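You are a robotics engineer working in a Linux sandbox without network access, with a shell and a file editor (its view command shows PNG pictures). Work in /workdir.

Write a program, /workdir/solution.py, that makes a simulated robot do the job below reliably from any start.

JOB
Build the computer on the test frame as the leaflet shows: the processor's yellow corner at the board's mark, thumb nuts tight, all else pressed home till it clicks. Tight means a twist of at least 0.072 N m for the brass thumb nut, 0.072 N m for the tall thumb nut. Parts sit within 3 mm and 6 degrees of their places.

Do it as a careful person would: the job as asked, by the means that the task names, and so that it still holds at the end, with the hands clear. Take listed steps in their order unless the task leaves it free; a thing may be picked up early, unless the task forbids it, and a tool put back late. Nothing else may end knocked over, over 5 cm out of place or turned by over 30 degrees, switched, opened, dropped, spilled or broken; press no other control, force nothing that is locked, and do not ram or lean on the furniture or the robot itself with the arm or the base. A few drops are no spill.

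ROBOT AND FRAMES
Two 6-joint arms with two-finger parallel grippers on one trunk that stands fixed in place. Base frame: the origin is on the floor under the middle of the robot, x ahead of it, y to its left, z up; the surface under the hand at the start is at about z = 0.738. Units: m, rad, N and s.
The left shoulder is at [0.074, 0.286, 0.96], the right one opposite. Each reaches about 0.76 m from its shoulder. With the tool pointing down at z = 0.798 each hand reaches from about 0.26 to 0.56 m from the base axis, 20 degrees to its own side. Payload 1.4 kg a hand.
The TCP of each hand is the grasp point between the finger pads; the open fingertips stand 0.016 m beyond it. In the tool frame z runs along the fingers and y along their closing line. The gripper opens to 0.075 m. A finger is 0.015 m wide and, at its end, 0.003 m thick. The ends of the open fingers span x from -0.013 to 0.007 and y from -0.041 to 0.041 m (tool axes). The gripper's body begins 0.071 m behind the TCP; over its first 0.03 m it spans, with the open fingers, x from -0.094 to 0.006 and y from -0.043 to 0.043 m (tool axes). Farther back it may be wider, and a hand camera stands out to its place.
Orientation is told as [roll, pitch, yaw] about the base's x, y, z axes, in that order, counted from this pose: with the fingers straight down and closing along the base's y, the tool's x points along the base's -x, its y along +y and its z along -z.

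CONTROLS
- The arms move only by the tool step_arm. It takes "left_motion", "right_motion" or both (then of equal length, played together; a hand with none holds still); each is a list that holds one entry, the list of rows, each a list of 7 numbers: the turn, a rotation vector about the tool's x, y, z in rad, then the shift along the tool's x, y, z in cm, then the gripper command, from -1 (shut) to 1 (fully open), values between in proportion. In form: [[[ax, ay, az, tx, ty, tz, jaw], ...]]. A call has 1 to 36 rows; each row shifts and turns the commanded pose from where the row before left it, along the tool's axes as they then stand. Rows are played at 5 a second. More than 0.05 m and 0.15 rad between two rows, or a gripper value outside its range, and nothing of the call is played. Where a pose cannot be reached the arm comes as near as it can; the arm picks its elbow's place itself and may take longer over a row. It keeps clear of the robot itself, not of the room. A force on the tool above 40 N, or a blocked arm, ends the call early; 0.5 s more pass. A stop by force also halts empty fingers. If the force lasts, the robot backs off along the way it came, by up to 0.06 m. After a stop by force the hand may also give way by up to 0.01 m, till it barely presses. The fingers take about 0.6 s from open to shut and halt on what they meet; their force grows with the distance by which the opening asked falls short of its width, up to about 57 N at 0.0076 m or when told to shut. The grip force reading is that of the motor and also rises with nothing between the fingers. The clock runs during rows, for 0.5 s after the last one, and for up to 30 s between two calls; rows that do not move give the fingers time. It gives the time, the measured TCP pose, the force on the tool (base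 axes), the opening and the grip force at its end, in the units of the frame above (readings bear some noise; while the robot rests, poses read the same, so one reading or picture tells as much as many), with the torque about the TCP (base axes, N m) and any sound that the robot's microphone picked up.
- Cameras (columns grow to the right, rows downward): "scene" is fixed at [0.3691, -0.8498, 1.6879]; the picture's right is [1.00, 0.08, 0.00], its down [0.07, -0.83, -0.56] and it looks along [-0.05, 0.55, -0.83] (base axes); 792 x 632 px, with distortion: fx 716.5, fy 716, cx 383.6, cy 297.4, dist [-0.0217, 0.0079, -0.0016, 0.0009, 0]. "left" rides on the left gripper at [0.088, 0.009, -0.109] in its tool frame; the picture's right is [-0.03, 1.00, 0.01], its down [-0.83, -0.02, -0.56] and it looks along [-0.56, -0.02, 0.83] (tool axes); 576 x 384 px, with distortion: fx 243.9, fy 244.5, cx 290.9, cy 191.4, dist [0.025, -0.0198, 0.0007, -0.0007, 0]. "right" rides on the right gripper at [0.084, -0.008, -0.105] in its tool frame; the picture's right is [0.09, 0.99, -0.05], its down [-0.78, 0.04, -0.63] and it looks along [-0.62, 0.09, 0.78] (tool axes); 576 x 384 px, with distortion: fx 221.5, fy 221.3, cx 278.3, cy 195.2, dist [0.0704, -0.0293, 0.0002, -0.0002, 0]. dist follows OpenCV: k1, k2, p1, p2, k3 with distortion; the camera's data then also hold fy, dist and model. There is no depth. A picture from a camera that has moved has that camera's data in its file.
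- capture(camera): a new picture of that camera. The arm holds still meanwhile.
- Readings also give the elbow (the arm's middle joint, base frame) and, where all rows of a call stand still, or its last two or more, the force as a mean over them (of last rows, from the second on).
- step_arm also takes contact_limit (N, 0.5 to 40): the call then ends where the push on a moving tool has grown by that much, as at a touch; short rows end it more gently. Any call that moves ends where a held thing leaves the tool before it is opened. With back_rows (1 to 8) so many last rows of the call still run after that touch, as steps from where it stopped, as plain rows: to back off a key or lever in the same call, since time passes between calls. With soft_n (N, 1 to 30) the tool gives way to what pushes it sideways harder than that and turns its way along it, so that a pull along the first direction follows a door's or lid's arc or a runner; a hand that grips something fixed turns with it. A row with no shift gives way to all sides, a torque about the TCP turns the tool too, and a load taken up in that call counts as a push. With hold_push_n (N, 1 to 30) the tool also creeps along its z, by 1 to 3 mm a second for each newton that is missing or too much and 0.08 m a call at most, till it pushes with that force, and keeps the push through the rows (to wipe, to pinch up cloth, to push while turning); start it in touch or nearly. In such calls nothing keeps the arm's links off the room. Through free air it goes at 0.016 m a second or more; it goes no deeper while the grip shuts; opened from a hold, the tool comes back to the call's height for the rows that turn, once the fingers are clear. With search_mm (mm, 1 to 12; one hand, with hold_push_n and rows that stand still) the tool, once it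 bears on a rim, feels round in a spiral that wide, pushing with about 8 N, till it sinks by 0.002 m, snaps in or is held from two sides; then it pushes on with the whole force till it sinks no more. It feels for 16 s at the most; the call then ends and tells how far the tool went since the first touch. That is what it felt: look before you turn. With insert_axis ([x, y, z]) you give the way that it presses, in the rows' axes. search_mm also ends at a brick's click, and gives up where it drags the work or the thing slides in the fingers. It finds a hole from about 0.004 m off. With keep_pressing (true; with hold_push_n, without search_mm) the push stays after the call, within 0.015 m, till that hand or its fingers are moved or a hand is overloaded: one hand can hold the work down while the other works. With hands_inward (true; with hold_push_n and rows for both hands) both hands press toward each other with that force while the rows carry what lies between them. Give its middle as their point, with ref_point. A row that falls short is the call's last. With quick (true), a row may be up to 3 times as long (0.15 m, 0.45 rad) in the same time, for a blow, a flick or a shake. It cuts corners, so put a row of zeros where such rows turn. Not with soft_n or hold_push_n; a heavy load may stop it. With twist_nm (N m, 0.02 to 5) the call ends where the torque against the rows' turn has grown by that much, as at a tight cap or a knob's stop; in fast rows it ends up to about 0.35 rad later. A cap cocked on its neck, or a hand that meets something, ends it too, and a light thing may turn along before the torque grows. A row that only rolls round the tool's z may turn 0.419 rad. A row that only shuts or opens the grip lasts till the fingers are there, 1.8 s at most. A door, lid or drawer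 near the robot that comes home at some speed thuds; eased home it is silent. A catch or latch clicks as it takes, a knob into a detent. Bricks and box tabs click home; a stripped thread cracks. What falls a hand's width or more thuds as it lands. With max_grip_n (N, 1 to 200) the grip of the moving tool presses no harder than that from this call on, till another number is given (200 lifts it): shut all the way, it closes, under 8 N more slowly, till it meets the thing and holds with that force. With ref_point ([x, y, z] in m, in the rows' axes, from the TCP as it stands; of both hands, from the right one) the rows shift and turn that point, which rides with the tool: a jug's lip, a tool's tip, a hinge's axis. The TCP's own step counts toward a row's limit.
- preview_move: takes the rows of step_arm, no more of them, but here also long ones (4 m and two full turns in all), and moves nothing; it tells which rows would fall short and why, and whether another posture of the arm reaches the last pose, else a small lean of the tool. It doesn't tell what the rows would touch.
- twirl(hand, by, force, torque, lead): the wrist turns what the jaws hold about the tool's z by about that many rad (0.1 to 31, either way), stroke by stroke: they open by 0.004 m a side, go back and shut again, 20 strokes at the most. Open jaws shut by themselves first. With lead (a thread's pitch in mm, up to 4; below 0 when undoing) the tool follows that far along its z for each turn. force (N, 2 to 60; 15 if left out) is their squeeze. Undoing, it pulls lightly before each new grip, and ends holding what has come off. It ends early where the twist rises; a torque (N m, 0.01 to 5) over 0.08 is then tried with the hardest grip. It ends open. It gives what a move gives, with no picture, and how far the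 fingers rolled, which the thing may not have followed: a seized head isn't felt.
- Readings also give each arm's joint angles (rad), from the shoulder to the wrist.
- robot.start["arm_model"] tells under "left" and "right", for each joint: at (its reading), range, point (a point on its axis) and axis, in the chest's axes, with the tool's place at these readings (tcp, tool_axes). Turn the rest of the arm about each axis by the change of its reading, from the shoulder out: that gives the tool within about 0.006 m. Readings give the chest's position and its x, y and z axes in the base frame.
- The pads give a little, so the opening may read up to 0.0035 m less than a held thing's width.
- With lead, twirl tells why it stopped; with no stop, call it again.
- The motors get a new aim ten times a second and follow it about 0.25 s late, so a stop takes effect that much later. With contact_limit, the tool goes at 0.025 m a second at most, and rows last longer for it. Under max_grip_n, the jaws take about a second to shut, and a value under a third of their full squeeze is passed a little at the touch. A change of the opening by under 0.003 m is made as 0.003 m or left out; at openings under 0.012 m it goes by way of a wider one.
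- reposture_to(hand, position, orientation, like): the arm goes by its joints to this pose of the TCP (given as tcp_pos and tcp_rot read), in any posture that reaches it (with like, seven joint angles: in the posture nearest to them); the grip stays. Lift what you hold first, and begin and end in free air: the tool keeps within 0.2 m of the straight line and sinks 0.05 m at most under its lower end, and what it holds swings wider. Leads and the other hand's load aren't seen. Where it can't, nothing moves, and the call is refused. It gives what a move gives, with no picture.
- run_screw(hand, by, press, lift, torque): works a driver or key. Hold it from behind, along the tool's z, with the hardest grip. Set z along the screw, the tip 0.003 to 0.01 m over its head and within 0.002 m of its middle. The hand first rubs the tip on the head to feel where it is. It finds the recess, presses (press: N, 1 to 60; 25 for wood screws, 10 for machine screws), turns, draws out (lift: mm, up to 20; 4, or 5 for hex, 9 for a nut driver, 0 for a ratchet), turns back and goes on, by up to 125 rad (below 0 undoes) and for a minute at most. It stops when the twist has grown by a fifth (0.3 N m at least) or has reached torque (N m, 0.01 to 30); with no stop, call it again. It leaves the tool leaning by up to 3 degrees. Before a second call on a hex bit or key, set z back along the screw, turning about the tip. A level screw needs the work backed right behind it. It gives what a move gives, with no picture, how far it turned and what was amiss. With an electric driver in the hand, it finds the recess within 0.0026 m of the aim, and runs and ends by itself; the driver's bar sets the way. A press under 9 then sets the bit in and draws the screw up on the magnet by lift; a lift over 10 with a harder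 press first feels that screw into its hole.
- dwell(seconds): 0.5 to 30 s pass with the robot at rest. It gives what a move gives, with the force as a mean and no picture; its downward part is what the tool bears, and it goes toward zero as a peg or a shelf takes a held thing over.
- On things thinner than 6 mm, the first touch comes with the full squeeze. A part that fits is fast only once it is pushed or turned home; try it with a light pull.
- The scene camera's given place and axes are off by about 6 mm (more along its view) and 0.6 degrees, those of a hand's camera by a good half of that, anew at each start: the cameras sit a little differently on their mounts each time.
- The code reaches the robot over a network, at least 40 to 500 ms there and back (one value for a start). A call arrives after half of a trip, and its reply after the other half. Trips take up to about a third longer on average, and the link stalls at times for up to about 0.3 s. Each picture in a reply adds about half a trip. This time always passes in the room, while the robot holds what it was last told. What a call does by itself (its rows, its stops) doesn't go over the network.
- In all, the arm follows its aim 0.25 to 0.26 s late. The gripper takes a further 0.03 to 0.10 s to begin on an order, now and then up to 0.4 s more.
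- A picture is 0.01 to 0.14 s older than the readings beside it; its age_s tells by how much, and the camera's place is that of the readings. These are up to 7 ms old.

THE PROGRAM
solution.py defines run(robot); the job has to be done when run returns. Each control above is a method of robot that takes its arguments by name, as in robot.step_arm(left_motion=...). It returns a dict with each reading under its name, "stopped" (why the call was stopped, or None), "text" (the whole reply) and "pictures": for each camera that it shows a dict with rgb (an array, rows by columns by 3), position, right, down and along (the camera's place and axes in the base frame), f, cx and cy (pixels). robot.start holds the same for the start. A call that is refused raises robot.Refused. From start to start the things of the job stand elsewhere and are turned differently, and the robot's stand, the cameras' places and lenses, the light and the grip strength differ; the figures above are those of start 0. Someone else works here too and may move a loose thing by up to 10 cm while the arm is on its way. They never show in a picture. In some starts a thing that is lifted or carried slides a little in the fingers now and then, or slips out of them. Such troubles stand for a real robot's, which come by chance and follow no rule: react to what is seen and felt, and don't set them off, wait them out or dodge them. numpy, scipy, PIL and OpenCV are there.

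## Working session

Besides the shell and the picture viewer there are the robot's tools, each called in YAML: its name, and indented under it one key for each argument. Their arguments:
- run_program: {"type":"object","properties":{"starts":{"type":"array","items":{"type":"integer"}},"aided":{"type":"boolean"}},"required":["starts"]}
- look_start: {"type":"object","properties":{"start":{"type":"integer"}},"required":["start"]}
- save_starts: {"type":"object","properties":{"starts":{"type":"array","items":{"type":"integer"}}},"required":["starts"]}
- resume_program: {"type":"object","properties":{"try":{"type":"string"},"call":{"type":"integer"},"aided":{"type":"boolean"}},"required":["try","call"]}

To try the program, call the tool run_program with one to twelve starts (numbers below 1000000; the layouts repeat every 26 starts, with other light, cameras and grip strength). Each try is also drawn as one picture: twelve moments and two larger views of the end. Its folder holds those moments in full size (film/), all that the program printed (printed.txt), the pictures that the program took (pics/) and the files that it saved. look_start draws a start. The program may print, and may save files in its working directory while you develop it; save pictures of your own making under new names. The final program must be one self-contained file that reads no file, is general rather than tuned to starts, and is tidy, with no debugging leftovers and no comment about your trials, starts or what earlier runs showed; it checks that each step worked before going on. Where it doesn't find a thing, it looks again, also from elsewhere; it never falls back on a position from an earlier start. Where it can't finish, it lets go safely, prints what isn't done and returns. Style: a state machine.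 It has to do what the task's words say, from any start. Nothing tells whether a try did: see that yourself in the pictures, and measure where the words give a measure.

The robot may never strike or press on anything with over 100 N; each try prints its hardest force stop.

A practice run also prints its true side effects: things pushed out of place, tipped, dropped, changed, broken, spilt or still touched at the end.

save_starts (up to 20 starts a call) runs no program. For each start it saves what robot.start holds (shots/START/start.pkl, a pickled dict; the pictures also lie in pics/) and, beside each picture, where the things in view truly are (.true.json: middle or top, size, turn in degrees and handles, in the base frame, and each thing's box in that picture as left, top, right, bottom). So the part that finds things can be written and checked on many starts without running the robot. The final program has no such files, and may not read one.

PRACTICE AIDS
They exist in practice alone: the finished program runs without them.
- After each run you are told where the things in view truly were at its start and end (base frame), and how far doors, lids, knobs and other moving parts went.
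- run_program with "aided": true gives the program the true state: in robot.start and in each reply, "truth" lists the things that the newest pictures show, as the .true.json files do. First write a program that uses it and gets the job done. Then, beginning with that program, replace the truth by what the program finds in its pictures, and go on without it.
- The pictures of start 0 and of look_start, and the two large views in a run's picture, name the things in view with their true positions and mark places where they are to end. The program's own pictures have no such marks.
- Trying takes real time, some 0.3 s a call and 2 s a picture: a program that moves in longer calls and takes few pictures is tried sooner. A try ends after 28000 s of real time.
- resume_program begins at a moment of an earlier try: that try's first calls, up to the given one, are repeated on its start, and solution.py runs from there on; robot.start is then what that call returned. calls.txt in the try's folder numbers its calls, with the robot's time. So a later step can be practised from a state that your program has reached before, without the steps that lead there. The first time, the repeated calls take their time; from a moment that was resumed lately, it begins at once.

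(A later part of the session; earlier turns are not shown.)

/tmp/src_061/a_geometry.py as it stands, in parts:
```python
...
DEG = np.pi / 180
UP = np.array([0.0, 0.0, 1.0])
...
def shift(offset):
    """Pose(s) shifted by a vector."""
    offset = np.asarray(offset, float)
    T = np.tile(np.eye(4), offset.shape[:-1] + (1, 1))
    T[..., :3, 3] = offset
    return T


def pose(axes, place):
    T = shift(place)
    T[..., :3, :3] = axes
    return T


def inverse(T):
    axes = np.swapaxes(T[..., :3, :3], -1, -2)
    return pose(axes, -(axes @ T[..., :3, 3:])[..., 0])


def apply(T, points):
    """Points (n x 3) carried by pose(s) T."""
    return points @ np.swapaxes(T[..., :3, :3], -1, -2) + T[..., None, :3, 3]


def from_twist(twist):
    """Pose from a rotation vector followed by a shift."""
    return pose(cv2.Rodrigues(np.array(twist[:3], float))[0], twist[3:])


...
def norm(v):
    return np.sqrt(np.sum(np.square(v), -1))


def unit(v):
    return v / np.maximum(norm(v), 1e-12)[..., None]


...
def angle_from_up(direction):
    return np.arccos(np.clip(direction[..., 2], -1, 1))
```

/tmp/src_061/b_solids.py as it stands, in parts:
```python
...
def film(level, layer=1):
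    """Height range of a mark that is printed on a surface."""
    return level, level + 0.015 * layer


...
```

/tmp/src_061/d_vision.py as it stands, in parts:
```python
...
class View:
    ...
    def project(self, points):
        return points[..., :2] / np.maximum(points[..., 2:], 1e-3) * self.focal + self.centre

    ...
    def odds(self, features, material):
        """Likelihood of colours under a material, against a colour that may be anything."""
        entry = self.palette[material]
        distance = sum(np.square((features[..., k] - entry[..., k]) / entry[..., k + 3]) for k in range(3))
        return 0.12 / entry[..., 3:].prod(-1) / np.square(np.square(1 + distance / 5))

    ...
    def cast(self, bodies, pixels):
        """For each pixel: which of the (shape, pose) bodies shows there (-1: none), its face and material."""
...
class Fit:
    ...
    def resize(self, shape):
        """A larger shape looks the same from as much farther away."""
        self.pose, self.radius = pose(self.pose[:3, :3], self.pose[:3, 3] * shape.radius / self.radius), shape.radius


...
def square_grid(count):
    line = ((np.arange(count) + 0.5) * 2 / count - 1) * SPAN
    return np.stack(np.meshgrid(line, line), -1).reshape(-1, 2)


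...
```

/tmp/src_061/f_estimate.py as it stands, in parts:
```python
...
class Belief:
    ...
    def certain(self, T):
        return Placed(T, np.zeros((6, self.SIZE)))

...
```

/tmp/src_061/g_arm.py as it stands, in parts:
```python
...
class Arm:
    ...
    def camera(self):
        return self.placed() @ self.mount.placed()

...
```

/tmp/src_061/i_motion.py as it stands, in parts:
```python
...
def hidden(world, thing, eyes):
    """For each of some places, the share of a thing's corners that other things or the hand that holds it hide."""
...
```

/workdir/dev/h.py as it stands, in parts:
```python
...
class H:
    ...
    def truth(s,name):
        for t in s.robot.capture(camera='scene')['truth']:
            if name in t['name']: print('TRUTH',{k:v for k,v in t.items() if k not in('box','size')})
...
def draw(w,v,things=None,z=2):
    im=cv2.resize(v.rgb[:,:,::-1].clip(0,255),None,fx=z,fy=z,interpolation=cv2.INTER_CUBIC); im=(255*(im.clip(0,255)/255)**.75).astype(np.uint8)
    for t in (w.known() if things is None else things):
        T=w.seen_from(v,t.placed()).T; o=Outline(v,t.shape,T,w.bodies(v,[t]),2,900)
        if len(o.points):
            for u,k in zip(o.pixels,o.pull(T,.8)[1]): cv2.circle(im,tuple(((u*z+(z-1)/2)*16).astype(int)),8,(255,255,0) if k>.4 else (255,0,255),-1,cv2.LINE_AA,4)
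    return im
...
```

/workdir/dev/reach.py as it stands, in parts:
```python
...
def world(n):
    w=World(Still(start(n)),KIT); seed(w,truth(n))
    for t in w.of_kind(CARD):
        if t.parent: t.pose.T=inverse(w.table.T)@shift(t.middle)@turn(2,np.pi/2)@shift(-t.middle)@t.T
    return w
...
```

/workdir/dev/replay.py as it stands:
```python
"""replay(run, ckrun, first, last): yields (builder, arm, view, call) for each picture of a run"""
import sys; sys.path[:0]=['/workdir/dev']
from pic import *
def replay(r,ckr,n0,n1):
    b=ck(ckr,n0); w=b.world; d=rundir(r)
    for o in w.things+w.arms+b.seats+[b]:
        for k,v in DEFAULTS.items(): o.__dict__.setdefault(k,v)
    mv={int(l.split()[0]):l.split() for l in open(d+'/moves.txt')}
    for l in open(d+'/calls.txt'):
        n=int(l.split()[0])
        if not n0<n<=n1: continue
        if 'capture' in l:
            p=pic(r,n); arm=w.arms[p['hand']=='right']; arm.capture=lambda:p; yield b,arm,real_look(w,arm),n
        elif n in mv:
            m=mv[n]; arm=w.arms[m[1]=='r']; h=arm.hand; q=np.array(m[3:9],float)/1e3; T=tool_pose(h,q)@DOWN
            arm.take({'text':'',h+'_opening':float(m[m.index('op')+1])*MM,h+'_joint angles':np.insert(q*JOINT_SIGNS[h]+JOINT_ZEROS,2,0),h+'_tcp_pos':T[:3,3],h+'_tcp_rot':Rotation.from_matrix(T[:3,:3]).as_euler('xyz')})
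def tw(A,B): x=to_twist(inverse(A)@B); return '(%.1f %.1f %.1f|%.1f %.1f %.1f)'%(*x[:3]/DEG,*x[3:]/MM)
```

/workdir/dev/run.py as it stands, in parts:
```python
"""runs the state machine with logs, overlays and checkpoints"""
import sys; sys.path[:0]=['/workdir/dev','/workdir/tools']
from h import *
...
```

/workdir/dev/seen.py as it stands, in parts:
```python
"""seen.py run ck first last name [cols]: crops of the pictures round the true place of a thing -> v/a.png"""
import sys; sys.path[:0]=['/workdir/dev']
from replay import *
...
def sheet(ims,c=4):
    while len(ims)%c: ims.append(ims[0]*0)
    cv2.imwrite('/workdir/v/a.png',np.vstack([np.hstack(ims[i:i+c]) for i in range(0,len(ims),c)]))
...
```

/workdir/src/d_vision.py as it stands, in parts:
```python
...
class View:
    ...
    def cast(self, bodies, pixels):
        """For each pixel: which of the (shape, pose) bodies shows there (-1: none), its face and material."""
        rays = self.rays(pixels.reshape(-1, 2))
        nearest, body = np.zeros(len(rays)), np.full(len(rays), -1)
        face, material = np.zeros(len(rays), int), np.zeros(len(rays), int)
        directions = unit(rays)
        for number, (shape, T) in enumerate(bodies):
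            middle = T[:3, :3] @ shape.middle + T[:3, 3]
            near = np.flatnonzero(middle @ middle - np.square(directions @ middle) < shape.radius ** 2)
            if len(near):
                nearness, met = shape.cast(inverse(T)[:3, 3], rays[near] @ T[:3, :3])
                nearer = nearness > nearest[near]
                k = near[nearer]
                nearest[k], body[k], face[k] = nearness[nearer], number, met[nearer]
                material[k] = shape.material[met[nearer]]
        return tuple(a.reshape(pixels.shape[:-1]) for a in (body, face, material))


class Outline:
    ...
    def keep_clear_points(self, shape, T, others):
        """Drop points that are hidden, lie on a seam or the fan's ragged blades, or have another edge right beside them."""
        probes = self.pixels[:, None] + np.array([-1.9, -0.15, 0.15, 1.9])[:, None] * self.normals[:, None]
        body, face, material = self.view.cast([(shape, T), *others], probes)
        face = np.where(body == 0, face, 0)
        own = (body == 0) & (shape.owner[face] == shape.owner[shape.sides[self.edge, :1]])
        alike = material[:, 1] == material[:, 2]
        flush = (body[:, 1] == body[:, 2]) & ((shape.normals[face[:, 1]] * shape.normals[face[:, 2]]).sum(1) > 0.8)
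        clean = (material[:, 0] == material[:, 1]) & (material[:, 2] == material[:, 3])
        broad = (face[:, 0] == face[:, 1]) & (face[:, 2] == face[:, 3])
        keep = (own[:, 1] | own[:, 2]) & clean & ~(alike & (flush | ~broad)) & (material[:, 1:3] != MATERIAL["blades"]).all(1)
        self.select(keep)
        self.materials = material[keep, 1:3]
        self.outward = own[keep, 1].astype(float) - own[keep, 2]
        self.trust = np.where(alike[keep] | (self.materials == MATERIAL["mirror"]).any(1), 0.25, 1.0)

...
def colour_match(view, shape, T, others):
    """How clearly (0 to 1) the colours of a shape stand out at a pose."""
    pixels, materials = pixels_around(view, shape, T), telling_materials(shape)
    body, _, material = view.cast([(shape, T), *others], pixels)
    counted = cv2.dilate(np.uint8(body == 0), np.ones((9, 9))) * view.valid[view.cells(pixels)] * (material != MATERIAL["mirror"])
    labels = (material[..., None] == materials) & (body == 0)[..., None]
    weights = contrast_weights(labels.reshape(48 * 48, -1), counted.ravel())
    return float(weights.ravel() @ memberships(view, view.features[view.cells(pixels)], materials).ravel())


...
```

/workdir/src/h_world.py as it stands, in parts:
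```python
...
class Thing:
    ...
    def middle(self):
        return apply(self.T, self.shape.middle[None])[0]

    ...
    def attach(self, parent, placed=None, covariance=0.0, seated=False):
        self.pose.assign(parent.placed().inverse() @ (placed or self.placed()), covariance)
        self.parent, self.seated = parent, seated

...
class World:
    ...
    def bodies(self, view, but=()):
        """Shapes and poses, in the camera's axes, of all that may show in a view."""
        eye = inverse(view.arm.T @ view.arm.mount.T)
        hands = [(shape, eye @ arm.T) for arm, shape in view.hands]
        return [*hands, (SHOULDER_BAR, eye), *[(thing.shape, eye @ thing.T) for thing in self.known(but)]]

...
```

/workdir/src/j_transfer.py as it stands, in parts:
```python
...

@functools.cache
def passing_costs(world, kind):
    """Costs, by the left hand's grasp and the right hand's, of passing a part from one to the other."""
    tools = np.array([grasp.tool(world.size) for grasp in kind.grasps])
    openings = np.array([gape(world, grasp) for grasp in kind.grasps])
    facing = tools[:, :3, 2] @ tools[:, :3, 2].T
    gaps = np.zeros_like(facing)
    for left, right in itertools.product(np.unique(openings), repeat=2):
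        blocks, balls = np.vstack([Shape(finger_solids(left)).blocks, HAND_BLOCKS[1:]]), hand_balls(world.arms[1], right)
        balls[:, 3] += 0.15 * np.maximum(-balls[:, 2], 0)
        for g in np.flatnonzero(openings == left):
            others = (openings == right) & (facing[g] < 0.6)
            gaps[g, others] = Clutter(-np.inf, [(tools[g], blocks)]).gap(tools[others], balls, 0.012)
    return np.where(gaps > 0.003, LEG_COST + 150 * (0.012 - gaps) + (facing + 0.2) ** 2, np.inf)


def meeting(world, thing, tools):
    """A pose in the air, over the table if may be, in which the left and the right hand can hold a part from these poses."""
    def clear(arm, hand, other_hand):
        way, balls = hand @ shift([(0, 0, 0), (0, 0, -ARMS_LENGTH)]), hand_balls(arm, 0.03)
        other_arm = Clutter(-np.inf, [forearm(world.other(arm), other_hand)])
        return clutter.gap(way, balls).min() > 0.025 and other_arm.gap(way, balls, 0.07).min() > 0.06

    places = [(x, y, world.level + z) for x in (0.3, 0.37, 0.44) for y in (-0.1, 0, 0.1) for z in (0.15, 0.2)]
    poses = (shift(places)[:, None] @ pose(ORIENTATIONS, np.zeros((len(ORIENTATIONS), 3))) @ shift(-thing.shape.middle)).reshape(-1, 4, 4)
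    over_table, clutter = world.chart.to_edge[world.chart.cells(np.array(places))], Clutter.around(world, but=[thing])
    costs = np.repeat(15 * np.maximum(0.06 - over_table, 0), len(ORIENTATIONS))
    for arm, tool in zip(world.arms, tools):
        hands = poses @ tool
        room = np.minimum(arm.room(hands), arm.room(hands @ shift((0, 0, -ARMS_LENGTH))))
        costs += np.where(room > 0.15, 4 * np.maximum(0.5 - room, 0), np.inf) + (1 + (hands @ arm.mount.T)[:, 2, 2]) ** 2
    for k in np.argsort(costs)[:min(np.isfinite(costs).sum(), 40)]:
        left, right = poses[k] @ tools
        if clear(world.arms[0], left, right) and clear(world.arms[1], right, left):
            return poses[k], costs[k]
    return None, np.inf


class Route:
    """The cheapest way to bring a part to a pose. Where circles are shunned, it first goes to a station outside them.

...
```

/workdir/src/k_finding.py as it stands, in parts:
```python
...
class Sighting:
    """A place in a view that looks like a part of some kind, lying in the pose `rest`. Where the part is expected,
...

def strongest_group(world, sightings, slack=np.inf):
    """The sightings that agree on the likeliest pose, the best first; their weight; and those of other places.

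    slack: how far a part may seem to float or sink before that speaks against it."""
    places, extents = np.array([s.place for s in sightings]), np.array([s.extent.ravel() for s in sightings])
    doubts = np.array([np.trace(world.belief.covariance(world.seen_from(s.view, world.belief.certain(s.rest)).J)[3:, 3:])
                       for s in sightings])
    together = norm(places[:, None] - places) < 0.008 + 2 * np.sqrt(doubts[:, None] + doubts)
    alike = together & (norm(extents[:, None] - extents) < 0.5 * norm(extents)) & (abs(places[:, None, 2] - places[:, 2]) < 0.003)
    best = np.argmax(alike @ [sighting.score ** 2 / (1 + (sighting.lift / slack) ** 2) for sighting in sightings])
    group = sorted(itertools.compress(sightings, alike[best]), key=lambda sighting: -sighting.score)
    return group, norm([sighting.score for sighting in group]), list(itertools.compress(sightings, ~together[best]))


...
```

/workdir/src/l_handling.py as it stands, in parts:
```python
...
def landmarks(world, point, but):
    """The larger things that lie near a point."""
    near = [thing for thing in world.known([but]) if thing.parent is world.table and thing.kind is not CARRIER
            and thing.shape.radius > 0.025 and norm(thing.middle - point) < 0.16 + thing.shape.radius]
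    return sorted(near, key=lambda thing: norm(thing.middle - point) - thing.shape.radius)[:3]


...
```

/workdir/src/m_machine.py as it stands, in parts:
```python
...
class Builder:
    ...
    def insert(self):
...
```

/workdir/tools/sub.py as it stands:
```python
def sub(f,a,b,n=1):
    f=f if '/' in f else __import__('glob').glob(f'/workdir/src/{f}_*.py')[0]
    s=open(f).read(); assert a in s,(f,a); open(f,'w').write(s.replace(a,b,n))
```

```bash
cd /workdir && cat src/b_solids.py; sed -n 40,107p src/a_geometry.py | grep "^def " ; cat > tools/finds.py <<'E'
"""list FIND events of parts that had fallen"""
import glob,re,json,os
def key(name): return {'boot stick':'stick','mainboard':'mainboard'}.get(name,name)
def events(pat='0[5-9]*'):
  for d in sorted(glob.glob(f'/workdir/runs/{pat}_start*')):
    if not os.path.exists(d+'/truth.txt'): continue
    L=[l for l in open(d+'/printed.txt') if l.startswith('@')]; T={int(l.split()[0]):json.loads(l.split(' ',1)[1]) for l in open(d+'/truth.txt')}
    for p,l,nx in zip(L,L[1:],L[2:]):
        if l.split()[3]=='FIND':
            n0,n1=int(l.split()[0][1:]),int(nx.split()[0][1:]); name=' '.join(l.split()[4:])
            ts={tuple(t[1]):t for m in sorted(T) if n0<m<=n1 for t in T[m] if key(name) in t[0]}
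            if n1>n0: yield d[14:],n0,n1,name,p.split()[3],list(ts.values())
if __name__=='__main__':
    for r,n0,n1,name,prev,ts in events():
        if 'nut' not in name and prev!='DRAG' or prev=='RECOVER': print(r,n0,n1,name,prev,[t[3] for t in ts])
E
python tools/finds.py | awk '{printf "%s | ", $0}' | sed 's/_start/_/g; s/ module//g; s/RECOVER/R/g'
```

```text
# ---------------------------------------------------------------------------------------------
# Shapes made of convex solids, and what a ray meets on them
# ---------------------------------------------------------------------------------------------

# Material: log brightness against the table, log red/green, log blue/green; then their spreads.
PALETTE = {
    "table": (0.00, 0.11, -0.33, 0.30, 0.035, 0.05),
    "green": (-0.72, -0.70, -0.36, 0.30, 0.28, 0.13),
    "black": (-1.20, 0.00, 0.00, 0.40, 0.08, 0.12),
    "slate": (-0.65, -0.05, 0.06, 0.28, 0.07, 0.10),
    "white": (0.15, 0.01, -0.01, 0.30, 0.06, 0.09),
    "grey": (-0.15, 0.00, 0.04, 0.30, 0.07, 0.09),
    "steel": (-0.10, -0.01, 0.00, 0.42, 0.08, 0.12),
    "fins": (-0.40, 0.00, 0.00, 0.42, 0.08, 0.12),
    "mirror": (-0.45, -0.10, -0.20, 0.55, 0.35, 0.20),
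    "yellow": (-0.15, 0.25, -1.08, 0.32, 0.09, 0.28),
    "gold": (-0.35, 0.22, -0.95, 0.40, 0.10, 0.28),
    "orange": (-0.25, 0.62, -0.62, 0.35, 0.12, 0.22),
    "blades": (-0.85, 0.52, -0.45, 0.60, 0.22, 0.30),
    "brass": (-0.50, 0.26, -1.05, 0.50, 0.10, 0.33),
    "copper": (-0.60, 0.55, -0.47, 0.50, 0.16, 0.20),
    "red": (-0.70, 0.84, -0.08, 0.35, 0.20, 0.15),
    "blue": (-0.55, -0.40, 0.45, 0.30, 0.20, 0.17),
    "shade": (-0.65, 0.08, -0.17, 0.45, 0.10, 0.18),
    "finger": (-1.00, 0.03, -0.05, 0.40, 0.08, 0.12),
}
MATERIAL = {name: k for k, name in enumerate(PALETTE)}


class Solid:
    """Convex body between two rings of corners (mm)."""

    def __init__(self, lower, upper, material, smooth=False):
        self.corners = np.vstack([lower, upper]) * MM
        self.material, self.smooth = material, smooth

    def faces(self):
        n = len(self.corners) // 2
        sides = [[k, (k + 1) % n, n + (k + 1) % n, n + k] for k in range(n)]
        return sides + [list(range(n)), list(range(n, 2 * n))]

    def edges(self):
        """Rows of two corners, the two faces that meet there, and whether the edge is sharp."""
        n = len(self.corners) // 2
        for k in range(n):
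            yield k, (k + 1) % n, k, n, True
            yield n + k, n + (k + 1) % n, k, n + 1, True
            yield k, n + k, k, (k - 1) % n, not self.smooth


def prism(outline, z, material):
    rings = [[(x, y, level) for x, y in outline] for level in z]
    return Solid(*rings, material)


def box(x, y, z, material):
    """Each of x, y and z is a range, or a half size about zero."""
    x, y, z = ((-v, v) if np.isscalar(v) else v for v in (x, y, z))
    return prism([(x[0], y[0]), (x[1], y[0]), (x[1], y[1]), (x[0], y[1])], z, material)


def rod(x, y, radius, z, material, sides=12):
    """Upright cylinder, or a cone where two radii are given."""
    angles = np.arange(sides) * 2 * np.pi / sides
    rings = [[(x + r * np.cos(a), y + r * np.sin(a), level) for a in angles]
             for r, level in zip(np.broadcast_to(radius, 2), z)]
    return Solid(*rings, material, smooth=True)


def about(middle, half):
    return middle - half, middle + half


def film(level, layer=1):
    """Height range of a mark that is printed on a surface."""
    return level, level + 0.015 * layer


class Shape:
    """The faces and edges of several solids, laid out for casting many rays at once."""

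    def __init__(self, solids):
        planes, owner, ends, sides, sharp = [], [], [], [], []
        for number, solid in enumerate(solids):
            first, middle = len(planes), solid.corners.mean(0)
            for face in solid.faces():
                ring = solid.corners[face]
                normal = unit(np.cross(ring - ring[0], np.roll(ring, -1, 0) - ring[0]).sum(0))
                normal *= np.sign(normal @ (ring.mean(0) - middle))
                planes.append([*normal, normal @ ring.mean(0)])
                owner.append(number)
            for a, b, one, other, is_sharp in solid.edges():
                ends.append(solid.corners[[a, b]])
                sides.append([first + one, first + other])
                sharp.append(is_sharp)
        self.normals, self.offsets = np.array(planes)[:, :3], np.array(planes)[:, 3]
        self.owner = np.array(owner)
        self.material = np.array([MATERIAL[s.material] for s in solids])[self.owner]
        self.ends, self.sides, self.sharp = np.array(ends), np.array(sides), np.array(sharp)
        self.corners = np.vstack([s.corners for s in solids])
        self.low, self.high = self.corners.min(0), self.corners.max(0)
        self.middle = (self.low + self.high) / 2
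        self.radius = norm(self.corners - self.middle).max()
        blocks = np.array([[s.corners.min(0), s.corners.max(0)] for s in solids])
        self.blocks = blocks[np.ptp(blocks, axis=1).min(1) > 0.3 * MM]

    def scaled(self, factor):
        other = copy.copy(self)
        for name in ("offsets", "ends", "corners", "low", "high", "middle", "radius", "blocks"):
            setattr(other, name, getattr(self, name) * factor)
        return other

    def cast(self, eye, rays):
        """Nearness (1 / distance in ray lengths, 0 for a miss) and number of the face each ray meets."""
        room = self.offsets - self.normals @ eye
        front = room < 0
        count = self.owner[-1] + 1
        usable = (np.bincount(self.owner[front], minlength=count) > 0)[self.owner]
        scaled = (self.normals / np.where(abs(room) < 1e-9, 1e-9, room)[:, None]).astype(np.float32)
        rays = rays.astype(np.float32)
        fronts, backs = np.flatnonzero(front), np.flatnonzero(~front & usable)
        if not len(fronts) or not len(rays):
            return np.zeros(len(rays)), np.zeros(len(rays), int)
        groups = [np.flatnonzero(np.diff(self.owner[f], prepend=-1)) for f in (fronts, backs)]
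        crossing = rays @ scaled[fronts].T
        enter = np.minimum.reduceat(crossing, groups[0], axis=1)
        leave = np.maximum.reduceat(rays @ scaled[backs].T, groups[1], axis=1)
        enter[enter <= np.maximum(leave, 0)] = 0
        nearest = self.owner[fronts[groups[0]]][enter.argmax(1)]
        crossing[self.owner[fronts] != nearest[:, None]] = np.inf
        return enter.max(1), fronts[crossing.argmin(1)]
def pose(axes, place):
def inverse(T):
def apply(T, points):
def from_twist(twist):
def to_twist(T):
def skew(v):
def adjoint(T):
def norm(v):
def unit(v):
def between(A, B, shares):
def straight(A, B, step):
def raised(T, height):
def yaws(count):
def angle_from_up(direction):
051_265 107 111 brass thumb nut R [90, 90, 90, 90] | 053_264 2260 2264 network card R [90] | 053_265 300 304 brass thumb nut R [0, 90, 90, 90] | 053_265 945 949 tall thumb nut R [88, 88] | 053_265 973 981 tall thumb nut R [88, 88] | 053_265 1004 1008 tall thumb nut R [88, 88] | 053_265 1032 1036 tall thumb nut R [88, 88] | 053_265 1503 1507 memory R [3, 0] | 053_280 1079 1083 processor R [0] | 053_280 1232 1241 heat sink R [4] | 053_280 1872 1880 memory R [90, 0] | 053_289 125 129 brass thumb nut R [90, 90, 90, 90] | 053_289 496 500 brass thumb nut R [0, 0, 90, 90] | 053_289 508 512 brass thumb nut R [0, 90, 90] | 053_289 520 524 brass thumb nut R [0, 90, 90] | 053_289 532 536 brass thumb nut R [0, 0, 90, 90] | 053_289 545 549 brass thumb nut R [0, 90, 90] | 053_289 557 561 brass thumb nut R [0, 0, 90, 90] | 054_274 108 112 processor R [0] | 054_274 149 153 processor R [0] | 054_274 175 179 processor R [0] | 054_280 120 124 processor R [0] | 054_280 171 175 processor R [0] | 054_280 330 334 cooling fan R [0] | 054_280 386 390 cooling fan R [0] | 054_283 130 135 storage R [0] | 055_283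 120 124 processor R [0] | 055_283 143 147 processor R [0] | 055_313 130 134 processor R [0] | 055_314 312 316 memory CHOOSE [1, 2] | 055_314 349 353 boot stick R [] | 055_319 165 169 heat sink R [0] | 055_319 235 239 cooling fan R [0] | 055_319 531 535 network card R [90] | 055_320 147 151 processor R [0] | 055_320 391 395 memory R [0, 0] | 055_320 546 550 boot stick R [] | 056_313 200 204 storage R [0] | 056_313 255 259 storage R [0] | 056_313 330 338 storage R [0] | 056_321 203 207 heat sink R [4] | 056_321 241 245 heat sink R [4] | 056_321 280 284 heat sink R [4] | 056_321 318 322 heat sink R [4] | 056_321 370 374 heat sink R [4] | 056_322 146 150 storage R [0] | 059_327 357 361 boot stick R [90] | 059_327 429 433 memory R [3, 3] | 059_328 227 231 heat sink R [0] | 059_328 322 326 fan guard R [0] | 059_328 571 575 network card R [90] | 059_329 473 477 boot stick R [] | 059_329 756 760 boot stick CHOOSE [] | 059_330 346 350 memory CHOOSE [2, 2] | 059_330 536 540 network card R [90] | 059_331 409 413 memory R [0, 63] | 059_331 441 445 memory R [0, 80] | 059_331 502 506 memory R [0, 79] | 060_334 91 95 mainboard R [0] | 060_334 1814 1818 memory CHOOSE [3, 1] | 060_336 507 511 brass thumb nut R [0, 90, 0, 17] | 060_336 1449 1458 fan guard CHOOSE [0] | 060_339 998 1007 heat sink R [0] | 060_347 1688 1692 memory CHOOSE [1, 0] | 061_334 243 247 cooling fan R [0] | 061_334 379 384 memory CHOOSE [3, 1] | 061_334 420 424 boot stick R [90] | 061_364 224 228 processor CHOOSE [0] | 061_364 248 252 processor R [0] | 061_364 258 262 processor R [0] | 061_366 105 110 mainboard R [0] | 061_366 339 343 memory CHOOSE [1, 2] | 061_367 315 319 boot stick R [] | 061_368 174 178 storage R [0] | 061_368 373 377 heat sink CHOOSE [0] | 061_369 471 475 memory R [0, 4] | 061_369 658 666 network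 card R [6] | 061_370 312 316 fan guard R [0] | 061_370 378 382 boot stick R [] | 061_378 125 129 processor R [0] | 061_378 237 245 heat sink CHOOSE [14] | 061_378 444 448 boot stick R [92] | 061_378 462 466 memory R [121, 0] | 061_378 474 478 memory R [121, 0] | 061_378 549 557 memory CHOOSE [] | 061_384 149 153 processor R [0] | 061_387 434 442 memory R [0, 110] | 061_387 462 470 memory R [0, 110] | 061_387 490 494 memory CHOOSE [0, 90] | 061_389 351 355 storage CHOOSE [0] | 063_378 462 466 memory R [121, 0] | 063_378 472 476 memory R [121, 0] | 064_378 473 477 memory R [90, 0] | 064_378 591 599 memory R [122, 0] | 064_378 695 699 memory R [116, 0] | 064_378 761 765 memory R [107, 0] | 065_389 424 433 boot stick R [] | 065_391 268 272 heat sink R [0] | 065_397 750 754 network card R [9] | 065_398 311 316 memory CHOOSE [1, 1] | 065_398 423 427 boot stick CHOOSE [] | 065_399 285 295 fan guard R [4] | 065_400 121 125 processor R [0] | 065_400 690 694 network card R [108] | 065_400 758 762 network card CHOOSE [90] | 065_400 789 793 network card CHOOSE [90] | 065_400 860 864 network card R [47] | 065_402 530 534 boot stick CHOOSE [90] | 065_402 632 641 boot stick R [90] | 065_402 710 714 boot stick R [] | 065_402 722 730 boot stick R [] | 065_403 159 163 storage R [0] | 065_403 390 394 boot stick R [0] | 065_405 156 166 processor R [153] | 065_407 336 344 fan guard R [39] | 
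```

```bash
cd /workdir && cp -r src /tmp/src_065 && cat > /tmp/p.py <<'E'
import sys; sys.path.insert(0,'/workdir/tools')
from sub import sub
sub('d','shows there (-1: none), its face and material."""','shows there (-1: none), its face, material and nearness."""')
sub('d','for a in (body, face, material))','for a in (body, face, material, nearest))')
sub('d','body, face, material = self.view.cast','body, face, material, _ = self.view.cast')
sub('d','body, _, material = view.cast','body, _, material, _ = view.cast')
sub('k','''def strongest_group(''','''@functools.cache
def surface(kind):
    """Points all over the outside of a part, from its middle; their normals; and their materials."""
    shape, points, faces = kind.shape, [], []
    for axes in ORIENTATIONS[:60]:
        eye, rays = -20 * shape.radius * axes[2], np.c_[square_grid(16), np.full(256, 20)] @ axes
        nearness, face = shape.cast(shape.middle + eye, rays)
        met = (nearness > 0) & (shape.material[face] != MATERIAL["shade"])
        points += list(eye + rays[met] / nearness[met, None])
        faces += list(face[met])
    points, faces, some = np.array(points), np.array(faces), np.random.default_rng(0).permutation(len(faces))[:400]
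    return np.float32(points[some]), np.float32(shape.normals[faces[some]]), shape.material[faces[some]]


class Clues:
    """How much better each material of a part explains each pixel of a view than the things known to be there do."""

    def __init__(self, world, view, kind):
        def enlarged(image):
            return cv2.resize(np.float32(image), tuple(map(int, view.size)), interpolation=cv2.INTER_NEAREST)

        self.view, self.camera, chart = view, view.arm.camera().T, world.chart
        points, self.normals, materials = surface(kind)
        self.points, (materials, self.layers) = points * np.float32(world.size), np.unique(materials, return_inverse=True)
        pixels = np.stack(np.meshgrid(*(np.arange(1, size, 3) for size in view.size)), -1)
        body, _, shown, nearness = view.cast(world.bodies(view), pixels)
        rays = view.rays(pixels) @ self.camera[:3, :3].T
        table = np.maximum(rays[..., 2] / (world.level - self.camera[2, 3]), 0.1)
        cells = chart.cells(self.camera[:3, 3] + rays / table[..., None])
        familiar = enlarged((body >= 0) | (np.minimum(chart.to_edge[cells], chart.to_strange[cells]) > 0.006))
        known = np.max([enlarged(cv2.dilate(np.uint8(shown == one), None)) * view.odds(view.features, one) for one in np.unique(shown)], 0)
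        gains = [np.log((view.odds(view.features, one) + 1) / (known + 1.5)) for one in materials]
        self.gains = np.stack([np.clip(gain, -2, 2 * familiar) * view.valid for gain in gains], -1)
        self.depth = enlarged(1 / np.maximum(nearness, table)) + 0.005
        self.width = kind.shape.radius * view.focal[0] / (self.camera[2, 3] - world.level + 0.04)

    def at(self, image, points, layers=0):
        """The values of an image at points in the camera's axes; zero where they are hidden."""
        rows, columns = self.view.cells(self.view.project(points))
        return image[rows, columns, layers] * (abs(points[..., 2]) < self.depth[rows, columns]) * self.view.valid[rows, columns]

    def for_places(self, places):
        blobs = cv2.GaussianBlur(np.maximum(self.gains.max(-1), -0.5), (0, 0), 0.25 * self.width)
        return self.at(blobs[..., None], apply(inverse(self.camera), places))

    def for_poses(self, poses, count):
        """How well poses of the part's middle suit the view, judged at some of its points."""
        seen = np.float32(inverse(self.camera) @ poses)
        facing = np.float32(unit(inverse(seen)[:, :3, 3])) @ self.normals[:count].T
        return (self.at(self.gains, apply(seen, self.points[:count]), self.layers[:count]) * np.maximum(facing, 0)).mean(1)


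def fallen_poses(world, views, kind, count):
    """The likeliest poses of parts that may lie anywhere and in any way, bred from random ones at promising places."""
    clues, radius, random = [Clues(world, view, kind) for view in views], kind.shape.radius, np.random.default_rng(0)
    step = 0.003 + radius / 5
    places = np.mgrid[0.1:0.9:step, -0.8:0.8:step, 0.004:0.09:step].reshape(3, -1).T + world.level * UP
    places = places[world.chart.to_edge[world.chart.cells(places)] > 0]
    votes, results = sum(one.for_places(places) for one in clues), []
    for _ in range(count + 4):
        place = places[votes.argmax()]
        votes[norm(places - place) < radius] = -np.inf
        nearby = sorted(clues, key=lambda one: norm(one.camera[:3, 3] - place) - one.at(one.view.valid[..., None], apply(inverse(one.camera), place[None]))[0])[:8]
        poses = shift(place) @ pose(ORIENTATIONS, np.zeros((len(ORIENTATIONS), 3)))[:, None]
        for scatter, kept in zip(np.geomspace(0.22, 0.02, 24), np.geomspace(40, 2, 24).astype(int)):
            scores = sum(one.for_poses(poses.reshape(-1, 4, 4), 120 if kept > 10 else 400) for one in nearby).reshape(poses.shape[:2])
            best = np.argsort(-scores.max(1))[:kept]
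            twists = random.normal(size=(kept, 24, 6)) * scatter * np.repeat([1, 0.5 * radius], 3) * np.arange(24)[:, None].astype(bool)
            poses = poses[best, scores.argmax(1)[best], None] @ from_twist(twists)
        results.append((scores.max(), poses[0, 0]))
    chosen = []
    for score, T in sorted(results, key=lambda result: -result[0]):
        if all(norm((T - other)[:3, 3]) > 0.015 for _, other in chosen):
            chosen.append((score, T))
    return [(score, T @ shift(-kind.shape.middle * world.size)) for score, T in chosen]


def strongest_group(''')
E
python /tmp/p.py; sed -n 40,76p src/a_geometry.py; cat > dev/fall.py <<'E'
"""fall.py run:n0[:n1] ... : the general finder on FIND views"""
import sys; sys.path[:0]=['/workdir/dev','/workdir/tools']
from seen import *
from finds import events
def load(r,n0,n1):
    vs=[]
    for b,arm,v,n in replay(r,r,n0,n1):
        vs.append(v); w=b.world; t=b.thing
        for one in landmarks(w,apply(t.hint,t.shape.middle[None])[0]*(1,1,0)+UP*(w.level+.015),None): real_track(w,v,one)
    return b,vs
def off(T,t,ts):
    m=apply(T,t.shape.middle[None])[0]
    if not ts: return '%s t%.0f'%((m*1e3).round(),angle_from_up(T[:3,2])/DEG)
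    k=min(ts,key=lambda x:norm(m-x[1])); tt=180-k[3] if 'stick' in k[0] else k[3]
    return 'd%.0f t%.0f/%d'%(norm(m-k[1])*1e3,angle_from_up(T[:3,2])/DEG,tt)
def show(w,v,t,T,label):
    t.attach(w.table,w.belief.certain(T)); im=draw(w,v,[t]); p=v.project(apply(inverse(v.arm.camera().T),t.middle[None]))[0]*im.shape[1]/576; t.parent=None
    h=int(t.shape.radius*v.focal[0]/norm(T[:3,3]-v.arm.camera().T[:3,3])*1.3*im.shape[1]/576)+10
    im=cv2.resize(cv2.getRectSubPix(im,(3*h,2*h),tuple(map(float,p.clip(0,[im.shape[1]-1,im.shape[0]-1])))),(240,160)); cv2.putText(im,label,(2,12),0,.4,(0,255,255),1); return im
if __name__=='__main__':
    want=[a.split(':') for a in sys.argv[1:]]; ims=[]
    for r,n0,n1,name,prev,ts in events():
        if not any(r.replace('_start','_').endswith(a[0]) and (len(a)<2 or int(a[1])==n0) for a in want): continue
        b,vs=load(r,n0,n1); w=b.world; t=b.thing; t0=time.time(); res=fallen_poses(w,vs,t.kind,1); dt=time.time()-t0; out=[]
        for s,T in res[:3]:
            ss=[Sighting(w,v,t.kind,T,10,True) for v in vs]
            out.append('%.2f w%.2f %s'%(s,norm([x.score for x in ss]),off(T,t,ts)))
            if len(out)==1: ims.append(show(w,max(ss,key=lambda x:x.fit.length).view,t,T,f'{r[-3:]}:{n0}'))
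        print(r.replace('_start','_'),n0,name[:7],len(vs),'%.0fs'%dt,' | '.join(out),flush=True)
    sheet(ims,5)
E
python dev/fall.py 065_405:156 065_399:285 065_402:632 065_407:336 061_378:237 061_378:462 061_369:658 065_400:690 065_400:860 061_387:434 2>&1 | tail -20
```

```text
def pose(axes, place):
    T = shift(place)
    T[..., :3, :3] = axes
    return T


def inverse(T):
    axes = np.swapaxes(T[..., :3, :3], -1, -2)
    return pose(axes, -(axes @ T[..., :3, 3:])[..., 0])


def apply(T, points):
    """Points (n x 3) carried by pose(s) T."""
    return points @ np.swapaxes(T[..., :3, :3], -1, -2) + T[..., None, :3, 3]


def from_twist(twist):
    """Pose from a rotation vector followed by a shift."""
    return pose(cv2.Rodrigues(np.array(twist[:3], float))[0], twist[3:])


def to_twist(T):
    return np.concatenate([Rotation.from_matrix(T[..., :3, :3]).as_rotvec(), T[..., :3, 3]], -1)


def skew(v):
    return np.array([[0, -v[2], v[1]], [v[2], 0, -v[0]], [-v[1], v[0], 0]])


def adjoint(T):
    """Matrix that takes a small twist in T's own axes to the axes in which T is given."""
    A = np.zeros((6, 6))
    A[:3, :3] = A[3:, 3:] = T[:3, :3]
    A[3:, :3] = skew(T[:3, 3]) @ T[:3, :3]
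    return A


Traceback (most recent call last):
  File "/workdir/dev/fall.py", line 24, in <module>
    b,vs=load(r,n0,n1); w=b.world; t=b.thing; t0=time.time(); res=fallen_poses(w,vs,t.kind,1); dt=time.time()-t0; out=[]
                                                                  ~~~~~~~~~~~~^^^^^^^^^^^^^^^
  File "/workdir/src/k_finding.py", line 116, in fallen_poses
    poses = poses[best, scores.argmax(1)[best], None] @ from_twist(twists)
                                                        ~~~~~~~~~~^^^^^^^^
  File "/workdir/src/a_geometry.py", line 58, in from_twist
    return pose(cv2.Rodrigues(np.array(twist[:3], float))[0], twist[3:])
                ~~~~~~~~~~~~~^^^^^^^^^^^^^^^^^^^^^^^^^^^^
cv2.error: OpenCV(4.12.0) /io/opencv/modules/calib3d/src/calibration_base.cpp:131: error: (-2:Unspecified error) in function 'void cv::Rodrigues(cv::InputArray, cv::OutputArray, cv::OutputArray)'
> Input matrix must be 1x3 or 3x1 for a rotation vector, or 3x3 for a rotation matrix:
>     '((srcSz == Size(3, 1) || srcSz == Size(1, 3)) && srccn == 1) || (srcSz == Size(1, 1) && srccn == 3) || (srcSz == Size(3, 3) && srccn == 1)'
> where
>     'srcSz' is [24 x 3]
```

```bash
cd /workdir && python - <<'E'
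import sys; sys.path.insert(0,'/workdir/tools')
from sub import sub
sub('k','''            twists = random.normal(size=(kept, 24, 6)) * scatter * np.repeat([1, 0.5 * radius], 3) * np.arange(24)[:, None].astype(bool)
            poses = poses[best, scores.argmax(1)[best], None] @ from_twist(twists)
''','''            turns, shifts = random.normal(size=(2, 24, 3)) * np.linspace(0, 1.5 * scatter, 24)[:, None]
            poses = poses[best, scores.argmax(1)[best], None] @ pose(Rotation.from_rotvec(turns).as_matrix(), shifts * radius / 2)
''')
E
python dev/fall.py 065_405:156 065_399:285 065_402:632 065_407:336 061_378:237 061_378:462 061_369:658 065_400:690 065_400:860 061_387:434 2>&1 | tail -20
```

```text
061_369 658 network 4 2s 0.17 w0.00 d353 t67/6 | 0.16 w0.00 d376 t69/6 | 0.10 w0.00 d409 t152/6
061_378 237 heat si 4 2s 0.00 w0.00 d305 t78/14 | 0.00 w0.00 d357 t76/14 | 0.00 w0.00 d262 t79/14
061_378 462 memory  2 1s 0.10 w0.02 d621 t82/121 | 0.02 w0.00 d502 t117/121 | -0.01 w0.00 d392 t97/121
061_387 434 memory  4 2s 0.81 w0.39 d15 t52/110 | 0.12 w0.00 d596 t82/0 | 0.12 w0.00 d518 t73/0
065_399 285 fan gua 4 2s 1.59 w0.07 d355 t105/4 | 1.41 w0.00 d308 t110/4 | 1.31 w0.14 d270 t116/4
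065_400 690 network 2 1s 0.95 w0.62 d7 t107/108 | 0.45 w0.54 d23 t92/108 | 0.12 w0.00 d71 t143/108
065_400 860 network 2 1s 0.57 w0.52 d7 t48/47 | 0.11 w0.00 d286 t51/47 | 0.08 w0.00 d238 t94/47
065_402 632 boot st 4 2s 0.71 w0.78 d7 t87/90 | 0.31 w0.00 d386 t167/90 | -0.01 w0.03 d362 t112/90
065_405 156 process 4 2s 0.75 w0.82 d12 t152/153 | 0.62 w0.00 d356 t74/153 | 0.60 w0.00 d386 t73/153
065_407 336 fan gua 4 2s 2.26 w0.85 d9 t143/39 | 0.79 w0.09 d259 t107/39 | 0.71 w0.32 d219 t127/39
```

View /workdir/v/a.png

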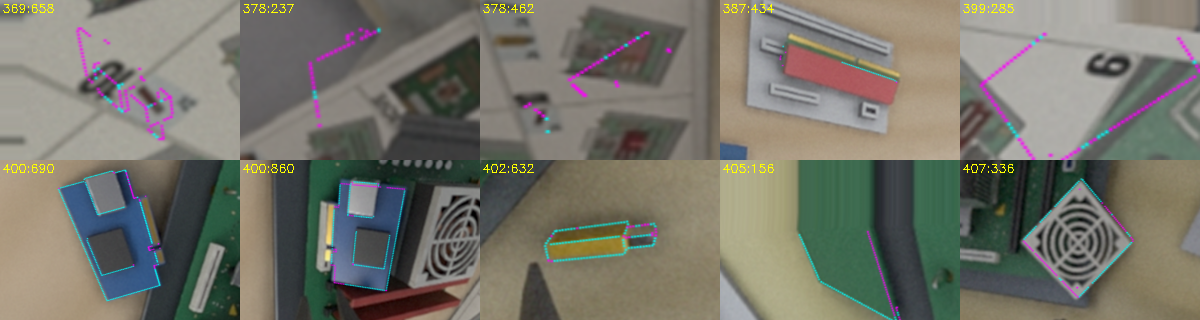

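```bash
cd /workdir && cat > dev/gain.py <<'E'
from fall import *
ims=[]
for a in sys.argv[1:]:
    r,n0,n1=a.split(':'); b,vs=load(r,int(n0),int(n1)); w=b.world
    for v in vs[:2]:
        c=Clues(w,v,b.thing.kind); g=c.gains.max(-1)
        ims+=[cv2.resize((255*(v.rgb[:,:,::-1].clip(0,255)/255)**.75).astype(np.uint8),(300,200),interpolation=cv2.INTER_AREA),cv2.resize(np.uint8(np.dstack([-g*40,g*127,g*127]).clip(0,255)),(300,200),interpolation=cv2.INTER_AREA)]
sheet(ims,4)
E
cd dev; python gain.py 065_start399:285:295 061_start378:237:245 061_start378:462:466 061_start369:658:666
```

```text
(no output)
```

View /workdir/v/a.png

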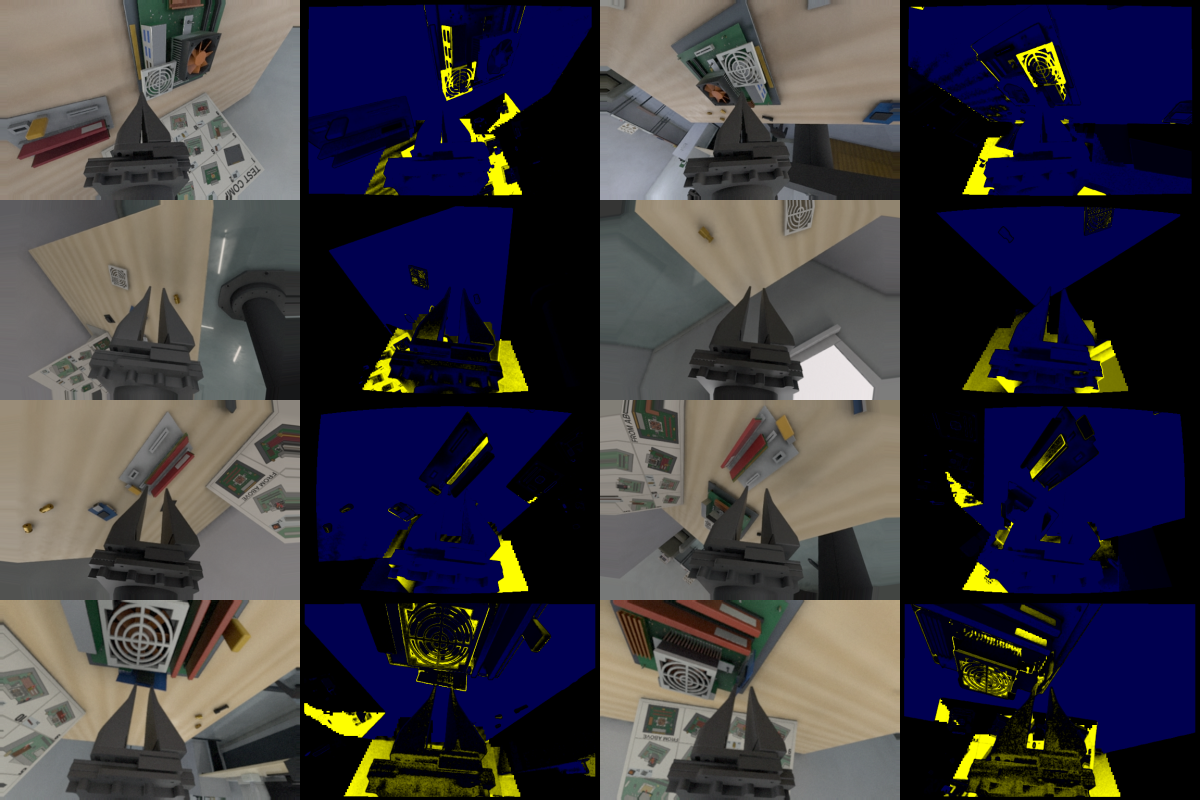

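```bash
cd /workdir && python - <<'E'
import sys; sys.path.insert(0,'/workdir/tools')
from sub import sub
sub('k','''        familiar = enlarged((body >= 0) | (np.minimum(chart.to_edge[cells], chart.to_strange[cells]) > 0.006))
''','''        robot = enlarged(cv2.dilate(np.uint8(np.isin(body, range(len(view.hands) + 1))), None))
        familiar = enlarged((body >= 0) | (np.minimum(chart.to_edge[cells], chart.to_strange[cells]) > 0.006)) * (1 - robot)
''')
sub('k','''        blobs = cv2.GaussianBlur(np.maximum(self.gains.max(-1), -0.5), (0, 0), 0.25 * self.width)
        return self.at(blobs[..., None], apply''','''        blobs = cv2.GaussianBlur((self.gains * np.bincount(self.layers)).max(-1, initial=0), (0, 0), 0.25 * self.width)
        return self.at(np.sqrt(blobs)[..., None], apply''')
sub('k','''    places = places[world.chart.to_edge[world.chart.cells(places)] > 0]''','''    places = places[np.minimum(world.chart.to_edge, world.chart.to_strange)[world.chart.cells(places)] > 0]''')
sub('b','''def film(level, layer=1):
    """Height range of a mark that is printed on a surface."""
    return level, level + 0.015 * layer
''','''def film(level, layer=1):
    """Height range of a mark that is printed on a surface."""
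    return level, level + 0.015 * layer


def through(bottom, top, layer=1):
    """Height range of a pattern that shows on both faces."""
    return bottom - 0.015 * layer, top + 0.015 * layer
''')
sub('c','rod(0, 0, 1.7, (-0.02, length + 0.02), "shade", 8)','rod(0, 0, 1.7, through(0, length), "shade", 8)')
sub('c','rod(0, 0, 25, film(15), "blades", 16), rod(0, 0, 11, film(15, 2), "orange")','rod(0, 0, 25, through(0, 15), "blades", 16), rod(0, 0, 11, film(15, 2), "orange")')
sub('c','''    solids = [box(30, 30, (5.4, 10), "white"), box(26.5, 26.5, film(10), "shade"),
              box(1, 26.5, film(10, 10), "white"), box(26.5, 1, film(10, 10), "white")]
    for k, radius in enumerate((26, 20, 13.5, 7)):
        solids += [rod(0, 0, radius + 1, film(10, 2 * k + 2), "white", 20),
                   rod(0, 0, radius - 1, film(10, 2 * k + 3), "shade", 20)]
    for a, b in CORNERS:
        solids += [box((20.5 * a, 26.5 * a), (20.5 * b, 26.5 * b), film(10, 10), "white"),
''','''    layer = functools.partial(through, 5.4, 10)
    solids = [box(30, 30, layer(0), "white"), box(26.5, 26.5, layer(1), "shade"),
              box(1, 26.5, layer(10), "white"), box(26.5, 1, layer(10), "white")]
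    for k, radius in enumerate((26, 20, 13.5, 7)):
        solids += [rod(0, 0, radius + 1, layer(2 * k + 2), "white", 20), rod(0, 0, radius - 1, layer(2 * k + 3), "shade", 20)]
    for a, b in CORNERS:
        solids += [box((20.5 * a, 26.5 * a), (20.5 * b, 26.5 * b), layer(10), "white"),
''')
E
python dev/fall.py 065_405:156 065_399:285 065_402:632 065_407:336 061_378:462 061_378:474 061_369:658 065_400:690 065_400:860 061_387:434 061_387:462 059_331:409 059_331:441 065_397:750 060_336:507 2>&1 | tail -20
```

```text
059_331 409 memory  2 1s 0.44 w0.35 d31 t64/63 | 0.19 w0.15 d74 t111/63 | 0.02 w0.00 d123 t47/63
059_331 441 memory  2 1s 0.63 w0.58 d28 t89/80 | 0.44 w0.10 d59 t92/80 | 0.27 w0.11 d60 t63/80
060_336 507 brass t 2 1s 0.44 w0.36 d3 t167/17
061_369 658 network 4 2s 0.18 w0.00 d418 t60/6 | 0.04 w0.00 d24 t24/6 | 0.00 w0.00 d82 t25/6
061_378 462 memory  2 1s 0.23 w0.44 d12 t9/121 | 0.21 w0.29 d15 t42/121 | 0.10 w0.00 d648 t94/121
061_378 474 memory  2 1s 0.27 w0.40 d14 t32/121 | 0.14 w0.24 d16 t121/121 | 0.09 w0.22 d45 t139/121
061_387 434 memory  4 2s 0.80 w0.38 d15 t52/110 | 0.41 w0.55 d29 t79/110 | 0.30 w0.00 d67 t39/110
061_387 462 memory  4 2s 1.04 w0.77 d11 t117/110 | 0.68 w0.52 d15 t102/110 | 0.17 w0.37 d22 t134/110
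065_397 750 network 2 1s 0.11 w0.07 d375 t77/9 | 0.08 w0.07 d295 t69/9 | 0.08 w0.07 d222 t74/9
065_399 285 fan gua 4 2s 1.76 w0.55 d18 t176/4 | 0.98 w0.00 d343 t86/4 | 0.44 w0.39 d27 t145/4
065_400 690 network 2 1s 0.81 w0.63 d8 t122/108 | 0.01 w0.00 d84 t28/108
065_400 860 network 2 1s 0.49 w0.00 d17 t110/47 | 0.39 w0.23 d3 t47/47 | 0.20 w0.00 d29 t150/47
065_402 632 boot st 4 2s 0.71 w0.78 d7 t87/90 | 0.31 w0.00 d384 t164/90 | -0.24 w0.00 d103 t60/90
065_405 156 process 4 2s 0.75 w0.82 d12 t152/153 | 0.58 w0.03 d380 t74/153 | -0.20 w0.15 d109 t104/153
065_407 336 fan gua 4 2s 2.16 w0.59 d11 t142/39 | 0.66 w0.36 d23 t135/39 | 0.24 w0.00 d174 t133/39
```

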